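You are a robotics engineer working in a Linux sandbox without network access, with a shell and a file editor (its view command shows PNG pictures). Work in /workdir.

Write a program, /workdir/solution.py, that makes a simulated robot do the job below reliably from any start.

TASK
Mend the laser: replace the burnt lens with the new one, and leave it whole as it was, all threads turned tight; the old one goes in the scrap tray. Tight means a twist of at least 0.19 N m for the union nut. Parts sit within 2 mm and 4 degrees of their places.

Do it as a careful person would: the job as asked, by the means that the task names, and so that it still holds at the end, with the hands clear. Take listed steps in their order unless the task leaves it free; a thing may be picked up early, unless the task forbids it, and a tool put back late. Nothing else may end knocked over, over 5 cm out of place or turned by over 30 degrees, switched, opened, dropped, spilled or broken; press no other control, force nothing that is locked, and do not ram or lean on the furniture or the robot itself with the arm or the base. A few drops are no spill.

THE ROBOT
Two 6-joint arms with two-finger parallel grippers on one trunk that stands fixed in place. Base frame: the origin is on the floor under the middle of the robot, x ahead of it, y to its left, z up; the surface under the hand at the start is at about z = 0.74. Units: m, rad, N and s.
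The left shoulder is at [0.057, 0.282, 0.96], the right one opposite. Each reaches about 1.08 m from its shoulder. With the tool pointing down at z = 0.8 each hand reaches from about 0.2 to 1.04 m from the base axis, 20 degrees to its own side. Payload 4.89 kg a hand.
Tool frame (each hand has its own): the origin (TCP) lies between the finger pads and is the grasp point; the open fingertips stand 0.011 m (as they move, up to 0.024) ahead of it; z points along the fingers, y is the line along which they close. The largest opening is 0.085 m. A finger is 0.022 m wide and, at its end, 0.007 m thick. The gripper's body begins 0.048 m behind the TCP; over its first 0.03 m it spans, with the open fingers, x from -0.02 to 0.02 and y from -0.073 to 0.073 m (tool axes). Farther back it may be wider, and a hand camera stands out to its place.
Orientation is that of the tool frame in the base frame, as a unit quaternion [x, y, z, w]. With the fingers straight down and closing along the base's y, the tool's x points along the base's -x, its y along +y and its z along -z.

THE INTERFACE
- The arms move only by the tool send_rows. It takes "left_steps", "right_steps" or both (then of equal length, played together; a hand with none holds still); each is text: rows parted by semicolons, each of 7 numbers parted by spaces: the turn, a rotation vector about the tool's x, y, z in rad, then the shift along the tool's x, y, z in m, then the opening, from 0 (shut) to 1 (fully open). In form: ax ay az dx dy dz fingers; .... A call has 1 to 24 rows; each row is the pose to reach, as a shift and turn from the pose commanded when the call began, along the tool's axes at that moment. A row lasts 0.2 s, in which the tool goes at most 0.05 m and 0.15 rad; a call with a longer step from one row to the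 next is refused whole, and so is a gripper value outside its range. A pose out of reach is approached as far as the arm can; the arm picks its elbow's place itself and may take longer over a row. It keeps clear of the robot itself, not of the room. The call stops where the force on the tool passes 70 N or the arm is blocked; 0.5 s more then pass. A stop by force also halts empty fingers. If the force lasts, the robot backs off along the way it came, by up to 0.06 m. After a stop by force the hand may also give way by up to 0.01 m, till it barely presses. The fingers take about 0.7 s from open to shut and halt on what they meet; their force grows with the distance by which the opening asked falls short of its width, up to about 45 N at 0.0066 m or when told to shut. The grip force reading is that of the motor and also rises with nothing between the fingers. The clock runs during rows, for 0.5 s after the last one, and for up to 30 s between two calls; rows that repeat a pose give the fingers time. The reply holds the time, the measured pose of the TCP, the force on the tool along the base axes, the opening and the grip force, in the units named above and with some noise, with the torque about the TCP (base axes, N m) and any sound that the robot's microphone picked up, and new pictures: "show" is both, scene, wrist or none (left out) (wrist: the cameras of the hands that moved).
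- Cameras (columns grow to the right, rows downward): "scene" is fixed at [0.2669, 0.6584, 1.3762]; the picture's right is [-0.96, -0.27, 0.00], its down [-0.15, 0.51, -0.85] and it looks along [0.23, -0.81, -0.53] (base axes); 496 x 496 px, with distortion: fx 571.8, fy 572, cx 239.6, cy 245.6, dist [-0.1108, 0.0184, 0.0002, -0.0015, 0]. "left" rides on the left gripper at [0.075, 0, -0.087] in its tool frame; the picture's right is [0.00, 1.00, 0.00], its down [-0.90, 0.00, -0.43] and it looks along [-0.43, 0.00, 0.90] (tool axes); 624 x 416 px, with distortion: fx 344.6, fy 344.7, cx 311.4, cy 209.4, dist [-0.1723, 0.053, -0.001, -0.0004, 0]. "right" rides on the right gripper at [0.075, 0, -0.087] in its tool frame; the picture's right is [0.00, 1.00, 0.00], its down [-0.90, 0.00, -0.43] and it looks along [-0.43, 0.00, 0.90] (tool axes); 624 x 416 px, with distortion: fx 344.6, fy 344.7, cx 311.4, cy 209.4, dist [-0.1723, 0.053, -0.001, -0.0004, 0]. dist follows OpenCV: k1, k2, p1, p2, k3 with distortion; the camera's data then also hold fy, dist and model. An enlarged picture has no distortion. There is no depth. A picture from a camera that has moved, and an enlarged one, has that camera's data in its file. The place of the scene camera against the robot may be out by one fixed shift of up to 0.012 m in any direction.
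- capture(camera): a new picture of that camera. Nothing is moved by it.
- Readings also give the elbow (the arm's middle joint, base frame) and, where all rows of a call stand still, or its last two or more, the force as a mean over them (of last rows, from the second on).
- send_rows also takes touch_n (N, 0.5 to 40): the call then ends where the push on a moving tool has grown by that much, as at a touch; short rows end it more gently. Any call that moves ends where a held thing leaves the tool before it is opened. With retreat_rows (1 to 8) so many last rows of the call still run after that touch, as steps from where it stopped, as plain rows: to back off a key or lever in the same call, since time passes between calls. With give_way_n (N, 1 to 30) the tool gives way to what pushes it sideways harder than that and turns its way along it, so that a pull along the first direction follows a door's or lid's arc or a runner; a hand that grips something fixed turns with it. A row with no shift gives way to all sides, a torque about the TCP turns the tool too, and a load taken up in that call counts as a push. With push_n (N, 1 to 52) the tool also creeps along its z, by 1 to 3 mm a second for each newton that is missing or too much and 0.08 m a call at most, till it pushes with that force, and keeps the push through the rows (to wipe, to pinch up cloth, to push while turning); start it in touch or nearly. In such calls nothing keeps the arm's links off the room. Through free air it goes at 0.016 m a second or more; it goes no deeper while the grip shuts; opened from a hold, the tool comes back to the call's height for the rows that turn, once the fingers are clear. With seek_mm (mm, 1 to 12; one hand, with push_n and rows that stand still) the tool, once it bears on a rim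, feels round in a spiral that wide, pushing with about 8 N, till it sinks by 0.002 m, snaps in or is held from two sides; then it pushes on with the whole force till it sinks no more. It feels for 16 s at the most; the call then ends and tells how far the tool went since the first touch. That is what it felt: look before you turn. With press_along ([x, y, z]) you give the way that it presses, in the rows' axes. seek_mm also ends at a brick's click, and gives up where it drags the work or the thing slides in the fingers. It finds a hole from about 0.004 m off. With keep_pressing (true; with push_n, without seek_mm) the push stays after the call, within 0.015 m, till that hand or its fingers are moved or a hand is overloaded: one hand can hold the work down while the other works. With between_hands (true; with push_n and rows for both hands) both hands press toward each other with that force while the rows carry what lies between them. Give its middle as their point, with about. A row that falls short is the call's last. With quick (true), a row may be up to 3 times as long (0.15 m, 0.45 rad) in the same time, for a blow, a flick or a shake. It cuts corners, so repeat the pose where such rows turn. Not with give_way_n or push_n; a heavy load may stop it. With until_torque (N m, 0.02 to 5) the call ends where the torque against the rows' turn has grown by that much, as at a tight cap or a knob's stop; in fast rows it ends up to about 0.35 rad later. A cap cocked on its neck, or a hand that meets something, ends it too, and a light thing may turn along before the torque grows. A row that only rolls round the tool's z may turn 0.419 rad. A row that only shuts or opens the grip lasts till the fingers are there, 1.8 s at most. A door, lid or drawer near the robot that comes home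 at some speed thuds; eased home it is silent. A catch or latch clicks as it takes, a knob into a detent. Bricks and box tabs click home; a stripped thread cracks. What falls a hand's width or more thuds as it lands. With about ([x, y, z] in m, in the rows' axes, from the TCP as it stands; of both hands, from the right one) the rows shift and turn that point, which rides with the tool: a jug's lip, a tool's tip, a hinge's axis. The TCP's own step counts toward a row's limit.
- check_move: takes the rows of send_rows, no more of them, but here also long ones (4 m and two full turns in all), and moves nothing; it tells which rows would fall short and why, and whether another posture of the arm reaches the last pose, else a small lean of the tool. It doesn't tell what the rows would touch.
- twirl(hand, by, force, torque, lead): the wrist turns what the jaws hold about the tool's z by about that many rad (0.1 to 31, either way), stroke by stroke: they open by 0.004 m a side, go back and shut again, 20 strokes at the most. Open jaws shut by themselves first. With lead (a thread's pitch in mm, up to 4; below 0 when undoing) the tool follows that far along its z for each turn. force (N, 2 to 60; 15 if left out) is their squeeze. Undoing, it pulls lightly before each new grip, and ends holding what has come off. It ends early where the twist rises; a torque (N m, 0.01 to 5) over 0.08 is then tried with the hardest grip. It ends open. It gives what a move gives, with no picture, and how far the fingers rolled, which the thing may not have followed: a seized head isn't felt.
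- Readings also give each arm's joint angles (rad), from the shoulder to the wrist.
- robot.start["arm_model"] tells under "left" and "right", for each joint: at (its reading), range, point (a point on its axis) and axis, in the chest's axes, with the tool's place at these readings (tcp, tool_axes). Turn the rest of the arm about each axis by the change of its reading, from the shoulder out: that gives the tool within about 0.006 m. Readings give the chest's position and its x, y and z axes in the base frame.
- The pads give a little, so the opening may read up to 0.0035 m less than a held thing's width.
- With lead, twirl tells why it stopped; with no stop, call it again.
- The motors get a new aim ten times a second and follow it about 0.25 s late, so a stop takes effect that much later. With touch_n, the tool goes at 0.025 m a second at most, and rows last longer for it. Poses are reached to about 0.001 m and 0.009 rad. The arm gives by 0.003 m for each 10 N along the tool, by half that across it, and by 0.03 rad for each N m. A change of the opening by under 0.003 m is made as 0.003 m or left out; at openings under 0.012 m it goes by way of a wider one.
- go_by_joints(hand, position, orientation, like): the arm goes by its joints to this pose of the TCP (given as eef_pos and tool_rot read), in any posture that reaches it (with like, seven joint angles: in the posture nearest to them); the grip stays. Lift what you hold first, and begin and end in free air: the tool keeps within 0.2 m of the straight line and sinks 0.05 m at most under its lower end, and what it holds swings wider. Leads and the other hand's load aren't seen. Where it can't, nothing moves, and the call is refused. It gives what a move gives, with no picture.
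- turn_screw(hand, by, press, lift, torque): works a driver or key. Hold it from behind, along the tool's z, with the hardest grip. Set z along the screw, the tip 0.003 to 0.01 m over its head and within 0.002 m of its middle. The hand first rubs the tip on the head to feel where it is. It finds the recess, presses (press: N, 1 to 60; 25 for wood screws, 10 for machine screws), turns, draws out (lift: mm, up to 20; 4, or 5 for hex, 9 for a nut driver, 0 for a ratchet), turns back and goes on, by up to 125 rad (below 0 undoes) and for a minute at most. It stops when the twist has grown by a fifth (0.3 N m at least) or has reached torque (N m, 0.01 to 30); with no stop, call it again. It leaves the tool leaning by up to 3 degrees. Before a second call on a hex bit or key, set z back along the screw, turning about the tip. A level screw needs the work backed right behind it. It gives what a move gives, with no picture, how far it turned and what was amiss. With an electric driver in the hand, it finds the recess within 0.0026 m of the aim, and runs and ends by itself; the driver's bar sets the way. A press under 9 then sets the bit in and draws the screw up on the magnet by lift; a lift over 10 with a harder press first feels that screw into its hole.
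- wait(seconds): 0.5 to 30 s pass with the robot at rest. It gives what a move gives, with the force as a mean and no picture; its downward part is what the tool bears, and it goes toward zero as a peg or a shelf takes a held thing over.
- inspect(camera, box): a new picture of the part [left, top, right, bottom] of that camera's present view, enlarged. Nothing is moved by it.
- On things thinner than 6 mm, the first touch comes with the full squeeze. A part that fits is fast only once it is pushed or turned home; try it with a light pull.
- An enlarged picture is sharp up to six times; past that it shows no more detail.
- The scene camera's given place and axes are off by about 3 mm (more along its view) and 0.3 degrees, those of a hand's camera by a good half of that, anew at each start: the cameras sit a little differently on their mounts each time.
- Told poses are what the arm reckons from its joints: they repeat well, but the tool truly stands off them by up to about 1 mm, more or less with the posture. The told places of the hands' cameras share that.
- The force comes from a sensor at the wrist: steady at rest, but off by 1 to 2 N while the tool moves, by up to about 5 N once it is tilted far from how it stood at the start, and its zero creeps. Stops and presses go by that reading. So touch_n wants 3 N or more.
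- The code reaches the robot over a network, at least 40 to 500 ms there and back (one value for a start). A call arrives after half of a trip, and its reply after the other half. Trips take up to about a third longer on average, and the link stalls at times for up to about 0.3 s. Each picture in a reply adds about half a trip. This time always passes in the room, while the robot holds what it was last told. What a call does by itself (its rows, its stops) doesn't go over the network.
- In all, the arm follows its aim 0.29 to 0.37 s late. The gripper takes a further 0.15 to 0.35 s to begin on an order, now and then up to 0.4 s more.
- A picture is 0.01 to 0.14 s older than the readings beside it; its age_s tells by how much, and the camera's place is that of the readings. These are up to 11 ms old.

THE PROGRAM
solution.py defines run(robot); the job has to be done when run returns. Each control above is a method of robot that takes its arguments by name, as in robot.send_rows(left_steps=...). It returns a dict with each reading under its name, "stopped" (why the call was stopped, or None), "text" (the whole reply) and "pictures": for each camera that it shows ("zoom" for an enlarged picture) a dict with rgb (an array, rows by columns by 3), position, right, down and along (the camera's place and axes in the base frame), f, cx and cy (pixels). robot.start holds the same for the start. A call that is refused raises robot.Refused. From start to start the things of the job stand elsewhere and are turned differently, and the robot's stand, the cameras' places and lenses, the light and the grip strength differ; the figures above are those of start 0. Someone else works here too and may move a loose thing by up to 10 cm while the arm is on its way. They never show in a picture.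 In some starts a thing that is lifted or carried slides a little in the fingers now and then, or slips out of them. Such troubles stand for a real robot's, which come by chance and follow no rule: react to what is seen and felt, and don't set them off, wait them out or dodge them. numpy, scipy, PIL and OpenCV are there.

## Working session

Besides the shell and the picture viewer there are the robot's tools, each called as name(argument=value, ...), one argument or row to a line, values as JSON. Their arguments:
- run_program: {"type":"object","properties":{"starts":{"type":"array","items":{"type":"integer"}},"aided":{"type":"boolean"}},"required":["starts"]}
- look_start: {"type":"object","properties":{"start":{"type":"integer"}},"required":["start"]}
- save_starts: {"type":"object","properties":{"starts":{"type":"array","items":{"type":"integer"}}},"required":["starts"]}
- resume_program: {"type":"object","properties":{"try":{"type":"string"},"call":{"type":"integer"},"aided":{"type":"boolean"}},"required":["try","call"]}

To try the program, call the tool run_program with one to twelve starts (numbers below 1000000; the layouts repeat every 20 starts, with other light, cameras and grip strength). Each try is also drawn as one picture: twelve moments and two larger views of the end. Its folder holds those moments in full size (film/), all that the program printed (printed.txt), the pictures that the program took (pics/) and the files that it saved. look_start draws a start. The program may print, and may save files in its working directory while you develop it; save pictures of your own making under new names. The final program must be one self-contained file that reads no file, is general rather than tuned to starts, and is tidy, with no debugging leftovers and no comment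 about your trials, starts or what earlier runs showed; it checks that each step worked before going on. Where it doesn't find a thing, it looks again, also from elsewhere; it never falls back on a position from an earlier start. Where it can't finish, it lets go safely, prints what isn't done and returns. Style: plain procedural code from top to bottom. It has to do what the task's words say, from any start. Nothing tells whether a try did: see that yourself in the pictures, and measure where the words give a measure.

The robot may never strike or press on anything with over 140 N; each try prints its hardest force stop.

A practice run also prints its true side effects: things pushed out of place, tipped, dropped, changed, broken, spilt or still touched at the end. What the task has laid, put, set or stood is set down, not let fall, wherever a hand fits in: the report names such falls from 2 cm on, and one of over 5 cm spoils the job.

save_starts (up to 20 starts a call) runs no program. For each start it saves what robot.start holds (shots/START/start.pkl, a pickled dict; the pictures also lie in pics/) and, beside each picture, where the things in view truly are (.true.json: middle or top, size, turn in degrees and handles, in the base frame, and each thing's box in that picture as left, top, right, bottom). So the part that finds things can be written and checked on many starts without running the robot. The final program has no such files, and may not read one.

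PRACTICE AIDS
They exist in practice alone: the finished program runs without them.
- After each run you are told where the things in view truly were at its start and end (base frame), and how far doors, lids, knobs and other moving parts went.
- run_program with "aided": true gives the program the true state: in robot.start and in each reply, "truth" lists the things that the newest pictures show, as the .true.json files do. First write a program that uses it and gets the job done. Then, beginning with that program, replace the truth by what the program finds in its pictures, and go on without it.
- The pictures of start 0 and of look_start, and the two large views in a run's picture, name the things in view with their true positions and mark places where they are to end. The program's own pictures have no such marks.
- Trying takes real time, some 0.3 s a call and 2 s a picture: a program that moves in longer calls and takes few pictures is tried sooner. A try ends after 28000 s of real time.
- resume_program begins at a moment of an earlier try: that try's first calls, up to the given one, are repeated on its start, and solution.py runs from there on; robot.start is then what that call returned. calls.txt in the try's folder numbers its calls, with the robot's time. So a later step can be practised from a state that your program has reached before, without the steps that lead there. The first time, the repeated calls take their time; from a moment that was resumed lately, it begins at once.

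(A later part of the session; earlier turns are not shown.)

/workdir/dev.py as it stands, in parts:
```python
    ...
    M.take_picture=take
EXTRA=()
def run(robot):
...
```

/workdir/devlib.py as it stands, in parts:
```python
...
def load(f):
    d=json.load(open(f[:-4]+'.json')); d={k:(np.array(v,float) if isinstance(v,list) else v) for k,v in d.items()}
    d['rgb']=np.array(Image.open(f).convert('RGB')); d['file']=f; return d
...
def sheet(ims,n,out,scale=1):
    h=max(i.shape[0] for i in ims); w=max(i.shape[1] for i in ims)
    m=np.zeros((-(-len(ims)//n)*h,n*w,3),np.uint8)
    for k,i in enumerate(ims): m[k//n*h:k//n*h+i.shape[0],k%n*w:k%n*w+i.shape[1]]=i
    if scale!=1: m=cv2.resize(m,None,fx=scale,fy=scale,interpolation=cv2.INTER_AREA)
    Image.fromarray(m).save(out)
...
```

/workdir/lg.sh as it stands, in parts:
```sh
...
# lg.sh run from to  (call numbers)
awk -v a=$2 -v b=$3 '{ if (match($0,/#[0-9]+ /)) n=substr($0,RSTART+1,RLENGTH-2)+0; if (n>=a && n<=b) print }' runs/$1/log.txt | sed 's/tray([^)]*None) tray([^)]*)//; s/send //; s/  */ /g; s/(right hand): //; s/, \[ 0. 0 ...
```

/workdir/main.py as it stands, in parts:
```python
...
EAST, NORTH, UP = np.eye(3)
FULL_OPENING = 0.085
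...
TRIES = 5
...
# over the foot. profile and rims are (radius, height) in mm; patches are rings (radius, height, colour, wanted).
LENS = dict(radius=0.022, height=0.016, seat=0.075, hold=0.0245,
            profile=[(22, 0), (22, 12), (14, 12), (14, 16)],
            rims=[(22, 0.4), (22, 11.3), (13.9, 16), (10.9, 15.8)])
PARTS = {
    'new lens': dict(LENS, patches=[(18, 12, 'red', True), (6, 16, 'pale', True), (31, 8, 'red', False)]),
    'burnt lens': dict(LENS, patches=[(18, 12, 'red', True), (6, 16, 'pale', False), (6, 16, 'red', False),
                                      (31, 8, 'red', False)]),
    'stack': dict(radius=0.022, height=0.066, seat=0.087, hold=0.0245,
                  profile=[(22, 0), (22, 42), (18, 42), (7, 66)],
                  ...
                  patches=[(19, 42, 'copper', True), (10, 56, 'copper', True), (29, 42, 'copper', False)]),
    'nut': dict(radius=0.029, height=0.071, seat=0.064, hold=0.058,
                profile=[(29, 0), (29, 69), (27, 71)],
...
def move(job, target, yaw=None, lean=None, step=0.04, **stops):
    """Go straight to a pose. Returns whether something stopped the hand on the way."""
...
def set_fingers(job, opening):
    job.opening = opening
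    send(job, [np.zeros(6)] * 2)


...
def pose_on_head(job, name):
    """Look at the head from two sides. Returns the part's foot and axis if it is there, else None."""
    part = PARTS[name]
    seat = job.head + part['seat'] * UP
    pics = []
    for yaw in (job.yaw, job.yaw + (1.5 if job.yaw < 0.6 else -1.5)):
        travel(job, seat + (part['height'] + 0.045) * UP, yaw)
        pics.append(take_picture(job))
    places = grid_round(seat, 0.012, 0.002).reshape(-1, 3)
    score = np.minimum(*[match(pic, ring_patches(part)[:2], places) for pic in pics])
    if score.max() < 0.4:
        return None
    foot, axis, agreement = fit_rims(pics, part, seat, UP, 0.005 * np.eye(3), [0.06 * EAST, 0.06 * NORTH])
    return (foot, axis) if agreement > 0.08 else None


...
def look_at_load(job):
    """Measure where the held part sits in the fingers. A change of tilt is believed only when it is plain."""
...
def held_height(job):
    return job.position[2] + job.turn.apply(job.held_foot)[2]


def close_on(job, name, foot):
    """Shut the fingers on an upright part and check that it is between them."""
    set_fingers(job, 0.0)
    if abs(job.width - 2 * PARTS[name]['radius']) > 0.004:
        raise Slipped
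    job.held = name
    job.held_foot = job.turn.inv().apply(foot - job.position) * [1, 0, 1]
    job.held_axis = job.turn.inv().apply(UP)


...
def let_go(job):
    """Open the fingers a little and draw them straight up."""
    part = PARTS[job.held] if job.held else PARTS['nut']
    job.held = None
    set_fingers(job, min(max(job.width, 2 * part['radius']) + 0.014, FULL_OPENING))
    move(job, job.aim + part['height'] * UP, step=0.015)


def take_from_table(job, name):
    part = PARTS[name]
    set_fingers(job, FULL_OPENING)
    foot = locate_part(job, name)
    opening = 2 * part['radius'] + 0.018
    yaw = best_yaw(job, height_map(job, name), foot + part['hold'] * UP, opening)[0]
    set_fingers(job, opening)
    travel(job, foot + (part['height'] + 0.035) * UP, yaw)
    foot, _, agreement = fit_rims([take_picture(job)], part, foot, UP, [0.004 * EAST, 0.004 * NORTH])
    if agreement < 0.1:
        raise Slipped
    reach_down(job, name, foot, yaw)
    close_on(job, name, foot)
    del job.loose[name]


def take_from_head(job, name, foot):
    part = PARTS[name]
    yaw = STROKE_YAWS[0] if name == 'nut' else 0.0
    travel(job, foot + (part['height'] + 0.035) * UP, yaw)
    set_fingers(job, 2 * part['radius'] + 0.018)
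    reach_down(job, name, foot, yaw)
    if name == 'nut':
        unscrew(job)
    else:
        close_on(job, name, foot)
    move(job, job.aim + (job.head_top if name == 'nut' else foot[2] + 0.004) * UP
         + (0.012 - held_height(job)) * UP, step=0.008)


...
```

```bash
cd /workdir && grep -n '>>\|!!\|TRUTH\|look_at_load' runs/016_start33/log.txt | cut -c1-220 | head -70; ls runs/016_start33 runs/016_start33/pics | head -80
```

```text
1:TRUTH new(359, 138, 740, 0) cone(480, 65, 859, 0) nut(480, 65, 804, 0) tray(593, -87, 740, 0)
3:>> find_head 
7:  TRUTH inner(480, 65, 849, 0)
12:>> measure_head 
41:>> take_off  nut 0.153
42:  >> take_from_head  nut [479.9  64.5 803.6]
49:    >> unscrew 
52:      TRUTH nut(480, 65, 805, 0)
61:      TRUTH nut(480, 65, 806, 0)
66:      TRUTH nut(480, 65, 807, 0)
71:      TRUTH nut(480, 65, 808, 0)
79:      TRUTH nut(480, 65, 809, 0)
81:      TRUTH nut(480, 65, 808, 0)
86:      TRUTH nut(480, 65, 809, 0)
88:      TRUTH nut(480, 64, 813, 0)
90:    TRUTH nut(480, 64, 905, 0)
92:  >> set_down  [593.2  72.1 739.6] 1.050
94:    TRUTH nut(593, 71, 905, 0)
96:    TRUTH nut(593, 71, 760, 0)
98:    TRUTH seal(480, 65, 827, 0) burnt(480, 65, 815, 0)
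101:    << look_at_load True foot [ 1.6 -0.  58.1] tilt 0.6 cpu0.3
103:    TRUTH nut(594, 73, 745, 1)
105:    TRUTH nut(594, 73, 740, 0)
106:    >> let_go 
109:>> take_off  stack 0.091
110:  >> take_from_head  stack [479.9  64.5 826.6]
118:    TRUTH seal(480, 64, 827, 0) burnt(480, 64, 815, 0)
120:    TRUTH cone(480, 64, 859, 0)
122:  >> set_down  [368.2  27.1 739.6] -0.000
124:    TRUTH seal(380, 31, 740, 180) cone(362, 26, 853, 13) burnt(379, 30, 750, 180)
126:    TRUTH seal(383, 33, 738, 173) cone(366, 28, 785, 7) burnt(381, 32, 747, 173)
128:    TRUTH powder(371, 29, 763, 7) inner(368, 28, 775, 7)
133:    << look_at_load False foot [-0.   0.  24.8] tilt 0.1 cpu0.6
135:    TRUTH seal(383, 35, 740, 179) powder(373, 30, 765, 2) inner(372, 30, 777, 2) cone(371, 30, 787, 2)
137:    TRUTH seal(383, 34, 740, 179) powder(373, 30, 766, 1) inner(372, 30, 778, 1) cone(372, 30, 788, 1)
138:    >> let_go 
140:      TRUTH seal(383, 34, 740, 180) powder(374, 30, 766, 0) inner(373, 30, 778, 0) cone(373, 29, 788, 0)
142:>> take_off  burnt lens 0.079
143:  >> take_from_head  burnt lens [479.9  64.5 814.6]
150:  !! take_from_head Slipped 
151:  >> recover 
154:  >> pose_on_head  burnt lens
157:    TRUTH burnt(383, 34, 750, 180)
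160:  >> take_from_table  burnt lens
162:    >> locate_part  burnt lens
182:    !! locate_part Stuck the burnt lens was not found standing on the table
183:  !! take_from_table Stuck the burnt lens was not found standing on the table
184:!! take_off Stuck the burnt lens was not found standing on the table
runs/016_start33:
calls.txt
dump.pkl
film
film.png
log.txt
pics
printed.txt
solution.py

runs/016_start33/pics:
000_left.json
000_left.png
000_right.json
000_right.png
000_scene.json
000_scene.png
005_right.json
005_right.png
007_right.json
007_right.png
009_right.json
009_right.png
012_right.json
012_right.png
014_right.json
014_right.png
018_right.json
018_right.png
027_right.json
027_right.png
081_right.json
081_right.png
099_right.json
099_right.png
115_right.json
115_right.png
117_right.json
117_right.png
121_right.json
121_right.png
123_right.json
123_right.png
125_right.json
125_right.png
128_right.json
128_right.png
130_right.json
130_right.png
134_right.json
134_right.png
```

```bash
cd /workdir && sed -n 108,141p runs/016_start33/log.txt | cut -c1-230; python3 -c "
from devlib import *
ims=[load('runs/016_start33/pics/%03d_right.png'%n)['rgb'] for n in (99,115)]
sheet(ims,2,'a.png')"
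```

```text
      #67 t121.9 send  n5 p [593.7  73.3 868.7] F [0.6, -1.5, -0.2] Tz 0.01 w 0.072 g 0.0 
>> take_off  stack 0.091
  >> take_from_head  stack [479.9  64.5 826.6]
    #68 t123.0 send  n2 p [594.   73.1 929.8] F [-0.4, -1.0, -0.4] Tz -0.01 w 0.072 g 0.0 
    #69 t125.5 send  n9 p [479.4  64.5 929.9] F [0.7, -0.6, 0.5] Tz 0.01 w 0.072 g 0.0 
    #70 t126.4 send  n1 p [479.4  64.5 927.7] F [0.5, -0.9, 0.7] Tz 0.0 w 0.072 g 0.1 
    #71 t127.9 send  n2 p [479.5  64.4 927.7] F [0.3, -0.7, 0.9] Tz 0.01 w 0.0621 g 0.1 
    #72 t128.8 send  n1 p [479.5  64.3 920.3] F [1.0, -1.3, 1.0] Tz 0.01 w 0.0621 g 0.1 
    #73 t132.2 send {'touch_n': 5} n14 p [479.6  64.2 851.2] F [-0.5, -1.6, 1.1] Tz 0.03 w 0.0621 g 0.1 
    #74 t134.6 send  n2 p [479.8  64.4 851.4] F [0.2, -0.4, 1.3] Tz 0.01 w 0.044 g 35.0 
    TRUTH seal(480, 64, 827, 0) burnt(480, 64, 815, 0)
    #75 t135.6 send  n2 p [479.9  64.5 867.5] F [-1.4, -1.4, 2.2] Tz -0.01 w 0.044 g 26.9 
    TRUTH cone(480, 64, 859, 0)
  << parking_place [368.2  27.1 739.6]  cpu0.1
  >> set_down  [368.2  27.1 739.6] -0.000
    #76 t137.4 send  n5 p [368.3  26.5 866.5] F [0.3, -1.3, -3.1] Tz 0.01 w 0.044 g 35.3 
    TRUTH seal(380, 31, 740, 180) cone(362, 26, 853, 13) burnt(379, 30, 750, 180)
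    #77 t138.9 send  n4 p [370.5  28.3 792.4] F [0.0, -1.8, 19.2] Tz -0.01 w 0.044 g 34.7 
    TRUTH seal(383, 33, 738, 173) cone(366, 28, 785, 7) burnt(381, 32, 747, 173)
    #78 capture taken
    TRUTH powder(371, 29, 763, 7) inner(368, 28, 775, 7)
    << fit_rims ([367.5  27.8 773.4], [ -8.   -8.  999.9], 0.058)  cpu0.2
    << fit_rims ([370.9  27.8 776. ], [-116.8   -8.6  993.1], 0.089)  cpu0.2
    << fit_rims ([406.9  30.  828.4], [ -8.   -8.  999.9], 0.000)  cpu0.1
    << fit_rims ([407.9  28.2 818.7], [208.7  -6.6 978. ], 0.000)  cpu0.1
    << look_at_load False foot [-0.   0.  24.8] tilt 0.1 cpu0.6
    #79 t140.5 send  n1 p [371.8  29.7 786.2] F [0.6, -3.2, 39.4] Tz 0.04 w 0.044 g 34.7 
    TRUTH seal(383, 35, 740, 179) powder(373, 30, 765, 2) inner(372, 30, 777, 2) cone(371, 30, 787, 2)
    #80 t141.7 send {'touch_n': 4} n22 p [371.9  29.6 786.4] F [-0.5, -1.3, 0.2] Tz 0.01 w 0.044 g 34.6 stopped in row 3 (right hand): the force on the tool changed by as much as was asked; the commanded pose now lies on the row's
    TRUTH seal(383, 34, 740, 179) powder(373, 30, 766, 1) inner(372, 30, 778, 1) cone(372, 30, 788, 1)
    >> let_go 
      #81 t143.1 send  n2 p [371.9  29.6 785.3] F [0.0, -0.7, 0.8] Tz 0.02 w 0.0584 g 0.0 
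      TRUTH seal(383, 34, 740, 180) powder(374, 30, 766, 0) inner(373, 30, 778, 0) cone(373, 29, 788, 0)
      #82 t144.8 send  n5 p [371.7  29.8 852. ] F [-0.3, -0.6, -0.4] Tz 0.0 w 0.0584 g 0.1 
```

View /workdir/a.png

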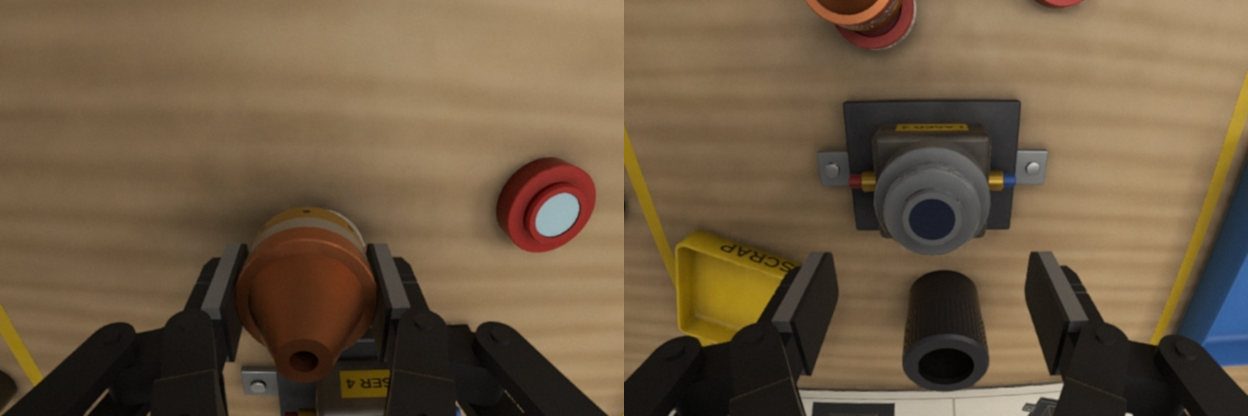

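```bash
cd /workdir && n=$(grep -n 'put_on  new lens' runs/016_start23/log.txt | head -1 | cut -d: -f1); sed -n "$n,+52p" runs/016_start23/log.txt | sed 's/the force on the tool changed by as much as was asked.*/TOUCH/; s/  */ /g' | cut -c1-170; echo; grep -n -B6 -A8 'left the tool' runs/016_start35/log.txt | sed 's/  */ /g' | cut -c1-260
```

```text
>> put_on new lens
 >> take_from_table new lens
 #99 t170.4 send n2 p [636.1 -52.4 785.2] F [-0.1, -0.1, -0.6] Tz -0.01 w 0.0852 g 0.1 
 >> locate_part new lens
 #100 t171.5 send n2 p [636.1 -52.4 856.5] F [0.3, -0.4, -0.5] Tz -0.01 w 0.0852 g 0.1 
 #101 t173.2 send n5 p [637.2 119.8 941.2] F [0.3, -0.7, -0.3] Tz 0.01 w 0.0852 g 0.0 
 #102 capture taken
 << fit_rims ([638. 119.5 740.5], [ 0. 0. 1000.], 0.205) cpu0.1
 << spot_part [638. 119.5 740.5] cpu0.2
 << locate_part [638. 119.5 740.5] cpu0.3
 #103 t175.1 send n2 p [636.9 119.9 940.9] F [0.3, -0.7, -0.1] Tz 0.02 w 0.0624 g 0.2 
 #104 t176.4 send n3 p [638.1 119.6 856.7] F [-0.2, -0.4, 0.4] Tz 0.03 w 0.0624 g 0.1 
 #105 t177.5 send n2 p [638. 119.2 791.9] F [-0.2, 0.0, 0.6] Tz 0.0 w 0.0624 g 0.0 
 #106 capture taken
 << fit_rims ([638.6 119.7 740.5], [ 0. 0. 1000.], 0.248) cpu0.1
 #107 t178.7 send n1 p [638.9 118.9 784.6] F [0.0, -0.6, 0.3] Tz 0.01 w 0.0624 g 0.1 
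 #108 t180.2 send {'touch_n': 5} n4 p [638.4 120.3 764.9] F [0.4, -0.4, 0.7] Tz 0.02 w 0.0624 g 0.1 
 #109 t182.5 send n2 p [638.4 120.2 765. ] F [0.2, -0.4, 0.8] Tz 0.03 w 0.0436 g 39.6 
 TRUTH new(639, 119, 740, 0)
 >> seat_on_head 
 #110 t184.0 send n4 p [638.2 119.5 855.9] F [-0.1, -0.5, -0.7] Tz -0.02 w 0.0436 g 39.0 
 TRUTH new(639, 118, 831, 0)
 #111 t185.7 send n5 p [529.4 66.3 855.8] F [0.2, -0.4, -0.5] Tz 0.0 w 0.0436 g 39.1 
 TRUTH new(530, 65, 831, 0)
 #112 t186.6 send n1 p [529.5 66.4 852.3] F [0.0, -0.4, -0.3] Tz 0.02 w 0.0436 g 39.7 
 TRUTH new(530, 66, 827, 0)
 #113 capture taken
 << fit_rims ([530.5 66.8 827.8], [ -2. 2. 1000.], 0.233) cpu0.1
 << fit_rims ([530.7 66.8 827.9], [-14.6 2. 999.9], 0.235) cpu0.1
 << look_at_load True foot [-1. 0. 24.5] tilt 0.0 cpu0.3
 #114 t187.9 send n1 p [529.5 66.4 852.3] F [0.0, -0.2, -0.2] Tz 0.01 w 0.0436 g 39.5 
 #115 t189.0 send {'touch_n': 4} n2 p [529.3 66.6 846.1] F [0.4, -0.3, 0.5] Tz 0.04 w 0.0436 g 39.4 
 TRUTH new(530, 66, 821, 0)
 #116 t191.7 send {'touch_n': 4} n12 p [529.5 65.8 840.2] F [0.4, 0.2, 1.3] Tz -0.01 w 0.0436 g 38.8 stopped in row 10 (right hand): TOUCH
 TRUTH new(530, 65, 815, 0)
 << seat_on_head True cpu0.3
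 >> let_go 
 #117 t193.2 send n2 p [529.5 65.9 840.2] F [0.4, 0.0, 0.6] Tz -0.01 w 0.0584 g 0.1 
 TRUTH new(530, 60, 813, 7)
 #118 t194.3 send n2 p [529.2 65.6 855.9] F [0.2, -0.5, -0.5] Tz -0.01 w 0.0584 g 0.1 
 >> pose_on_head new lens
 #119 t195.2 send n1 p [529.8 66.6 876.5] F [0.3, -0.2, 0.1] Tz 0.01 w 0.0584 g 0.1 
 #120 capture taken
 #121 t198.5 send n12 p [530. 66.7 876.3] F [-0.1, -0.3, 0.1] Tz 0.01 w 0.0584 g 0.1 
 #122 capture taken
 << fit_rims ([530. 62.4 817.5], [ -5.9 -128.6 991.7], 0.219) cpu0.2
 << pose_on_head ([530. 62.4 817.5], [ -5.9 -128.6 991.7]) cpu0.3
 >> take_from_table new lens
 #123 t200.4 send n2 p [530. 66.8 876.2] F [-0.1, -0.4, -0.2] Tz 0.0 w 0.0852 g 0.0 
 >> locate_part new lens
 #124 t203.6 send n12 p [ 529.3 66.8 1050.8] F [0.2, -0.1, -0.4] Tz 0.01 w 0.0852 g 0.0 
 #125 capture taken
 << spot_part None cpu0.1

83- #60 t111.9 send n12 p [429.5 -34.8 963.9] F [-0.1, 0.2, -1.7] Tz -0.02 w 0.0568 g 27.3 
84- TRUTH nut(429, -35, 905, 0)
85- << parking_place [305.1 -69.8 740.1] cpu0.2
86- >> set_down [305.1 -69.8 740.1] -0.000
87- #61 t115.3 send n13 p [305.5 -69.8 963.6] F [0.3, 0.0, -1.6] Tz -0.01 w 0.0568 g 28.0 
88- TRUTH nut(306, -70, 905, 0)
89: #62 t117.5 send n6 p [304.7 -69.7 818.7] F [-0.2, 0.0, 0.3] Tz -0.01 w 0.0004 g 2.2 stopped in row 6 (right hand): the held thing left the tool; the commanded pose is now the measured one
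90- TRUTH nut(281, -130, 740, 0)
91- !! set_down Slipped 
92- >> recover 
93- #63 t119.4 send n2 p [304.7 -69.6 818.7] F [0.2, 0.6, 0.7] Tz 0.01 w 0.07 g 0.1 
94- TRUTH nut(279, -138, 740, 0)
95- #64 t121.3 send n6 p [304.5 -69.9 933.3] F [-0.1, 0.2, 0.1] Tz -0.01 w 0.07 g 0.1 
96- >> pose_on_head nut
97- #65 t122.9 send n4 p [430.2 -34.8 929.9] F [-0.2, -0.3, 0.2] Tz 0.0 w 0.07 g 0.1 
```

```bash
cd /workdir && cat > rel.py <<'E'
import sys,re,glob
for d in sorted(sum([glob.glob('runs/%s*'%a) for a in sys.argv[1:]],[])):
    L=open(d+'/log.txt').read().split('\n'); last={}; out=[]; cur=None
    for i,l in enumerate(L):
        if '>> let_go' in l:
            before=dict(last); after={}
            for m in L[i+1:i+6]:
                if '>>' in m: break
                if 'TRUTH' in m:
                    for n,v in re.findall(r'(\w+)\((.*?)\)',m):
                        if n in('new','burnt','nut','cone') : after.setdefault(n,[]).append(eval(v))
            for n,vs in after.items():
                b=before.get(n)
                if b and any(max(abs(v[k]-b[k]) for k in range(4))>1 for v in vs): out.append('%s%s->%s'%(n,b,[tuple(v[k]-b[k] for k in range(4)) for v in vs]))
        if 'TRUTH' in l:
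            for n,v in re.findall(r'(\w+)\((.*?)\)',l): last[n]=eval(v)
    print(d[5:],*out)
E
python3 rel.py 013 015 016 | sed 's/, /,/g'
```

```text
013_start21
015_start0 burnt(537,-79,744,1)->[(-1,-7,0,2),(-1,-7,0,-1)]
015_start14
015_start17 burnt(460,-139,744,0)->[(2,-7,0,4),(2,-6,0,0)]
015_start18
015_start6
015_start7
016_start22
016_start23 new(530,65,815,0)->[(0,-5,-2,7)]
016_start24
016_start25
016_start28 burnt(534,-132,744,0)->[(-1,7,0,3),(-1,5,0,0)]
016_start29 burnt(552,-70,744,0)->[(-3,7,0,4),(-3,7,0,0)]
016_start30
016_start31
016_start32
016_start33
016_start35
016_start36 burnt(461,-141,744,0)->[(-5,-5,0,0)]
```

```bash
cd /workdir && cat > solution.py <<'E'
import numpy as np
def run(robot):
    def tr(r):
        t=r.get('truth') or []
        if isinstance(t,dict): t=t.get('things',[])
        for o in t:
            if o['name']=='new lens': return (round(o['centre'][0]*1000,1),round(o['centre'][1]*1000,1),round(o['foot_top_z'][0]*1000,1),o.get('tilt'))
    def f(w,n=2):
        r=robot.send_rows(right_steps=';'.join(['0 0 0 0 0 0 %.4f'%(w/.085)]*n)); return tr(r),r['right_width']
    out=[]
    for k in range(14):
        a=f(0.048); b=f(0.058); c=f(0)
        out.append('A %s %s'%(a,b))
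    for k in range(14):
        b=f(0.058); c=f(0)
        out.append('B %s'%(b,))
    open('o.txt','w').write('\n'.join(out))
E
```

```text
(no output)
```

resume_program(
  try="runs/016_start23",
  call=116,
  aided=true,
)

```text
start 23: the program ran to its end; ended at 316 s after 70 calls; force stops 0; side effects: hd glass is still touched; picture: runs/017_start23/film.png
truly, at the start (base frame, m): new lens middle [0.638, 0.118, 0.748], turned 112.0 degrees; outer cone middle [0.53, 0.065, 0.876], turned -90.0 degrees; union nut middle [0.53, 0.065, 0.839], turned -90.0 degrees; scrap tray top [0.637, -0.054, 0.744], turned 107.0 degrees; nozzle tip middle [0.455, 0.312, 0.756], turned 90.0 degrees; black sample mount middle [0.55, -0.2, 0.75], turned -90.0 degrees; nozzle tip middle [0.455, 0.362, 0.756], turned 90.0 degrees; sample box left back ear middle [0.599, -0.289, 0.741], turned to 0.0 degrees (shut 90.0, open 0.0); nozzle tip middle [0.405, 0.312, 0.756], turned 90.0 degrees; blue tray middle [0.605, 0.408, 0.757], turned -90.0 degrees; sample box left side middle [0.503, -0.289, 0.741], turned to 0.0 degrees (shut 90.0, open 0.0); green sample mount middle [0.44, -0.2, 0.75], turned -90.0 degrees; nozzle tip middle [0.405, 0.362, 0.756], turned 90.0 degrees; sample box left lid wing middle [0.693, -0.298, 0.741], turned to 0.0 degrees (shut 90.0, open 0.0); nozzle tip middle [0.355, 0.312, 0.756], turned 90.0 degrees; scrap tray middle [0.637, -0.054, 0.752], turned -73.0 degrees
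truly, at the end (base frame, m): new lens middle [0.53, 0.066, 0.823], turned 132.0 degrees; seal ring middle [0.48, 0.197, 0.747], turned -90.0 degrees; powder ring middle [0.48, 0.197, 0.758], turned -90.0 degrees; inner cone middle [0.48, 0.197, 0.78], turned -90.0 degrees; outer cone middle [0.48, 0.197, 0.789], turned -90.0 degrees; union nut middle [0.419, 0.092, 0.775], turned -7.0 degrees; burnt lens middle [0.636, -0.053, 0.752], turned -107.0 degrees; scrap tray top [0.637, -0.054, 0.744], turned 107.0 degrees; scrap tray middle [0.637, -0.054, 0.752], turned -73.0 degrees; nozzle tip middle [0.455, 0.312, 0.756], turned 90.0 degrees; black sample mount middle [0.55, -0.2, 0.75], turned -90.0 degrees; nozzle tip middle [0.405, 0.312, 0.756], turned 90.0 degrees; green sample mount middle [0.44, -0.2, 0.75], turned -90.0 degrees; head leaflet middle [0.844, 0.093, 0.873], turned -94.0 degrees; nozzle tip middle [0.355, 0.312, 0.756], turned 90.0 degrees; nozzle tip middle [0.455, 0.362, 0.756], turned 90.0 degrees
truly, parts that move: sample box left back ear turns from 90 (shut) to 0 (open) degrees: 0 at the start, 0 to 0 on the way, 0 at the end; sample box left side turns from 90 (shut) to 0 (open) degrees: 0 at the start, 0 to 0 on the way, 0 at the end; sample box left lid wing turns from 90 (shut) to 0 (open) degrees: 0 at the start, 0 to 0 on the way, 0 at the end; sample box left front ear turns from 90 (shut) to 0 (open) degrees: 0 at the start, 0 to 0 on the way, 0 at the end; sample box back wall turns from 90 (shut) to 0 (open) degrees: -0 at the start, -0 to -0 on the way, -0 at the end; sample box lid turns from 90 (shut) to 0 (open) degrees: 0 at the start, 0 to 0 on the way, 0 at the end; sample box lid flap turns from 90 (shut) to 0 (open)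 degrees: 0 at the start, 0 to 0 on the way, 0 at the end
```

```bash
cd /workdir && cat $(ls -d runs/* | tail -1)/o.txt
```

```text
A ((530.0, 65.0, 815.0, 0), 0.0484) ((530.0, 65.0, 815.0, 0), 0.0584)
A ((530.0, 65.0, 815.0, 0), 0.0488) ((530.0, 65.0, 815.0, 0), 0.0588)
A ((530.0, 65.0, 815.0, 0), 0.0484) ((530.0, 65.0, 815.0, 0), 0.0584)
A ((530.0, 65.0, 815.0, 0), 0.0484) ((530.0, 65.0, 815.0, 0), 0.0584)
A ((530.0, 65.0, 815.0, 0), 0.0484) ((530.0, 65.0, 815.0, 0), 0.0584)
A ((530.0, 65.0, 815.0, 0), 0.0476) ((530.0, 65.0, 815.0, 0), 0.0576)
A ((530.0, 65.0, 815.0, 0), 0.0476) ((530.0, 65.0, 815.0, 0), 0.0576)
A ((530.0, 65.0, 815.0, 0), 0.0488) ((530.0, 65.0, 815.0, 0), 0.0588)
A ((530.0, 65.0, 815.0, 0), 0.0488) ((530.0, 65.0, 815.0, 0), 0.0588)
A ((530.0, 65.0, 815.0, 0), 0.0488) ((530.0, 65.0, 815.0, 0), 0.0588)
A ((530.0, 65.0, 815.0, 0), 0.0484) ((530.0, 65.0, 815.0, 0), 0.0588)
A ((530.0, 65.0, 815.0, 0), 0.0484) ((530.0, 65.0, 815.0, 0), 0.0584)
A ((530.0, 65.0, 815.0, 0), 0.0484) ((530.0, 65.0, 815.0, 0), 0.0584)
A ((530.0, 65.0, 815.0, 0), 0.0476) ((530.0, 65.0, 815.0, 0), 0.0576)
B ((530.0, 65.0, 815.0, 0), 0.0588)
B ((530.0, 65.0, 815.0, 0), 0.0576)
B ((530.0, 65.0, 815.0, 0), 0.0576)
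B ((530.0, 65.0, 815.0, 0), 0.0576)
B ((530.0, 65.0, 815.0, 0), 0.0576)
B ((530.0, 65.0, 815.0, 0), 0.0576)
B ((530.0, 65.0, 815.0, 0), 0.0576)
B ((530.0, 65.0, 815.0, 0), 0.0576)
B ((530.0, 65.0, 815.0, 0), 0.058)
B ((530.0, 65.0, 815.0, 0), 0.0576)
B ((530.0, 66.0, 815.0, 0), 0.0576)
B ((530.0, 66.0, 815.0, 0), 0.0576)
B ((530.0, 66.0, 815.0, 0), 0.0576)
B ((530.0, 65.0, 815.0, 0), 0.0576)
```

```bash
cd /workdir && cat > solution.py <<'E'
import numpy as np
def run(robot):
    def tr(r):
        t=r.get('truth') or []
        if isinstance(t,dict): t=t.get('things',[])
        for o in t:
            if o['name']=='new lens': return (round(o['centre'][0]*1000,1),round(o['centre'][1]*1000,1),round(o['foot_top_z'][0]*1000,1),o.get('tilt'))
    def f(w,n=2,z=0):
        r=robot.send_rows(right_steps=';'.join(['0 0 0 0 0 %f %.5f'%(z,w/.085)]*n)); return tr(r),r['right_width'],r['right_ft_force']
    out=[]
    out.append(str(f(0.0576)))
    for k in range(3): out.append(str(f(0.0576)))
    out.append(str(f(0.065)))
    out.append(str(f(0.0)))
    out.append(str(f(0.0576)))
    open('o.txt','w').write('\n'.join(out))
E
sed -n 116,118p runs/016_start23/calls.txt | cut -c1-300
```

```text
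116 191.7 s send_rows
117 193.2 s send_rows
118 194.3 s send_rows
```

resume_program(
  try="runs/016_start23",
  call=116,
  aided=true,
)

```text
start 23: the program ran to its end; ended at 202 s after 7 calls; force stops 0; side effects: none; picture: runs/018_start23/film.png
truly, at the start (base frame, m): new lens middle [0.638, 0.118, 0.748], turned 112.0 degrees; outer cone middle [0.53, 0.065, 0.876], turned -90.0 degrees; union nut middle [0.53, 0.065, 0.839], turned -90.0 degrees; scrap tray top [0.637, -0.054, 0.744], turned 107.0 degrees; nozzle tip middle [0.455, 0.312, 0.756], turned 90.0 degrees; black sample mount middle [0.55, -0.2, 0.75], turned -90.0 degrees; nozzle tip middle [0.455, 0.362, 0.756], turned 90.0 degrees; sample box left back ear middle [0.599, -0.289, 0.741], turned to 0.0 degrees (shut 90.0, open 0.0); nozzle tip middle [0.405, 0.312, 0.756], turned 90.0 degrees; blue tray middle [0.605, 0.408, 0.757], turned -90.0 degrees; sample box left side middle [0.503, -0.289, 0.741], turned to 0.0 degrees (shut 90.0, open 0.0); green sample mount middle [0.44, -0.2, 0.75], turned -90.0 degrees; nozzle tip middle [0.405, 0.362, 0.756], turned 90.0 degrees; sample box left lid wing middle [0.693, -0.298, 0.741], turned to 0.0 degrees (shut 90.0, open 0.0); nozzle tip middle [0.355, 0.312, 0.756], turned 90.0 degrees; scrap tray middle [0.637, -0.054, 0.752], turned -73.0 degrees
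truly, at the end (base frame, m): new lens middle [0.53, 0.065, 0.823], turned 130.0 degrees; seal ring middle [0.48, 0.197, 0.747], turned -90.0 degrees; powder ring middle [0.48, 0.197, 0.758], turned -90.0 degrees; inner cone middle [0.48, 0.197, 0.78], turned -90.0 degrees; outer cone middle [0.48, 0.197, 0.789], turned -90.0 degrees; union nut middle [0.419, 0.092, 0.775], turned -7.0 degrees; burnt lens middle [0.636, -0.053, 0.752], turned -107.0 degrees; scrap tray top [0.637, -0.054, 0.744], turned 107.0 degrees; scrap tray middle [0.637, -0.054, 0.752], turned -73.0 degrees; nozzle tip middle [0.455, 0.312, 0.756], turned 90.0 degrees; black sample mount middle [0.55, -0.2, 0.75], turned -90.0 degrees; nozzle tip middle [0.405, 0.312, 0.756], turned 90.0 degrees; green sample mount middle [0.44, -0.2, 0.75], turned -90.0 degrees; head leaflet middle [0.844, 0.093, 0.873], turned -94.0 degrees; nozzle tip middle [0.355, 0.312, 0.756], turned 90.0 degrees; nozzle tip middle [0.455, 0.362, 0.756], turned 90.0 degrees
truly, parts that move: sample box left back ear turns from 90 (shut) to 0 (open) degrees: 0 at the start, 0 to 0 on the way, 0 at the end; sample box left side turns from 90 (shut) to 0 (open) degrees: 0 at the start, 0 to 0 on the way, 0 at the end; sample box left lid wing turns from 90 (shut) to 0 (open) degrees: 0 at the start, 0 to 0 on the way, 0 at the end
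```

```bash
cd /workdir && cat $(ls -d runs/* | tail -1)/o.txt
```

```text
((530.0, 60.0, 813.0, 7), 0.0576, [0.2, 0.1, 1.0])
((530.0, 60.0, 813.0, 7), 0.0576, [0.2, -0.1, 0.7])
((530.0, 60.0, 813.0, 7), 0.0576, [0.5, -0.3, 0.8])
((530.0, 60.0, 813.0, 7), 0.0576, [0.3, 0.0, 0.6])
((530.0, 60.0, 813.0, 7), 0.0656, [0.4, -0.1, 0.9])
((530.0, 65.0, 815.0, 1), 0.044, [0.2, -0.2, 0.7])
((530.0, 65.0, 815.0, 0), 0.0576, [0.5, 0.0, 0.6])
```

```bash
cd /workdir
python3 - <<'E'
import re
s=open('main.py').read()
s=s.replace('''    job.held = None
    set_fingers(job, min(max(job.width, 2 * part['radius']) + 0.014, FULL_OPENING))
    move(job, job.aim + part['height'] * UP, step=0.015)
''','''    job.held = None
    for gap in (0.004, 0.014):
        set_fingers(job, 2 * part['radius'] + gap)
    move(job, job.aim + part['height'] * UP, step=0.015)


def lift(job, rise):
    """Raise the part that was just gripped. If it does not come along as it should, lower it again."""
    part = PARTS[job.held]
    start = job.aim
    move(job, start + rise * UP, step=0.008)
    if not look_at_load(job) or job.held_foot[2] > part['hold'] + part['slide']:
        move(job, start, step=0.002, touch_n=4)
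        raise Slipped
''')
s=s.replace('''    move(job, job.aim + (job.head_top if name == 'nut' else foot[2] + 0.004) * UP
         + (0.012 - held_height(job)) * UP, step=0.008)
''','''    lift(job, (job.head_top if name == 'nut' else foot[2] + 0.004) + 0.012 - held_height(job))
''')
s=s.replace('''    close_on(job, name, foot)
    del job.loose[name]
''','''    close_on(job, name, foot)
    lift(job, 0.016)
    del job.loose[name]
''')
s=s.replace("hold=0.0245,\n            profile","hold=0.0245, slide=0.005,\n            profile").replace("seat=0.087, hold=0.0245,","seat=0.087, hold=0.0245, slide=0.004,").replace("hold=0.058,","hold=0.058, slide=0.02,")
s=s.replace('''        try:
            take_from_table(job, name)
            if not seat''','''        try:
            if pose:
                take_from_head(job, name, pose[0])
            else:
                take_from_table(job, name)
            if not seat''').replace('''    seat = job.head + part['seat'] * UP
    for _ in range(TRIES):
        try:
            if pose''','''    seat = job.head + part['seat'] * UP
    pose = None
    for _ in range(TRIES):
        try:
            if pose''')
open('main.py','w').write(s)
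d=open('dev.py').read().replace("EXTRA=()","EXTRA=('lift',)")
open('dev.py','w').write(d)
E
cat > solution.py <<'E'
import sys
sys.path.insert(0,'/workdir')
from dev import run
E
python3 -c "import main"
```

```text
(no output)
```

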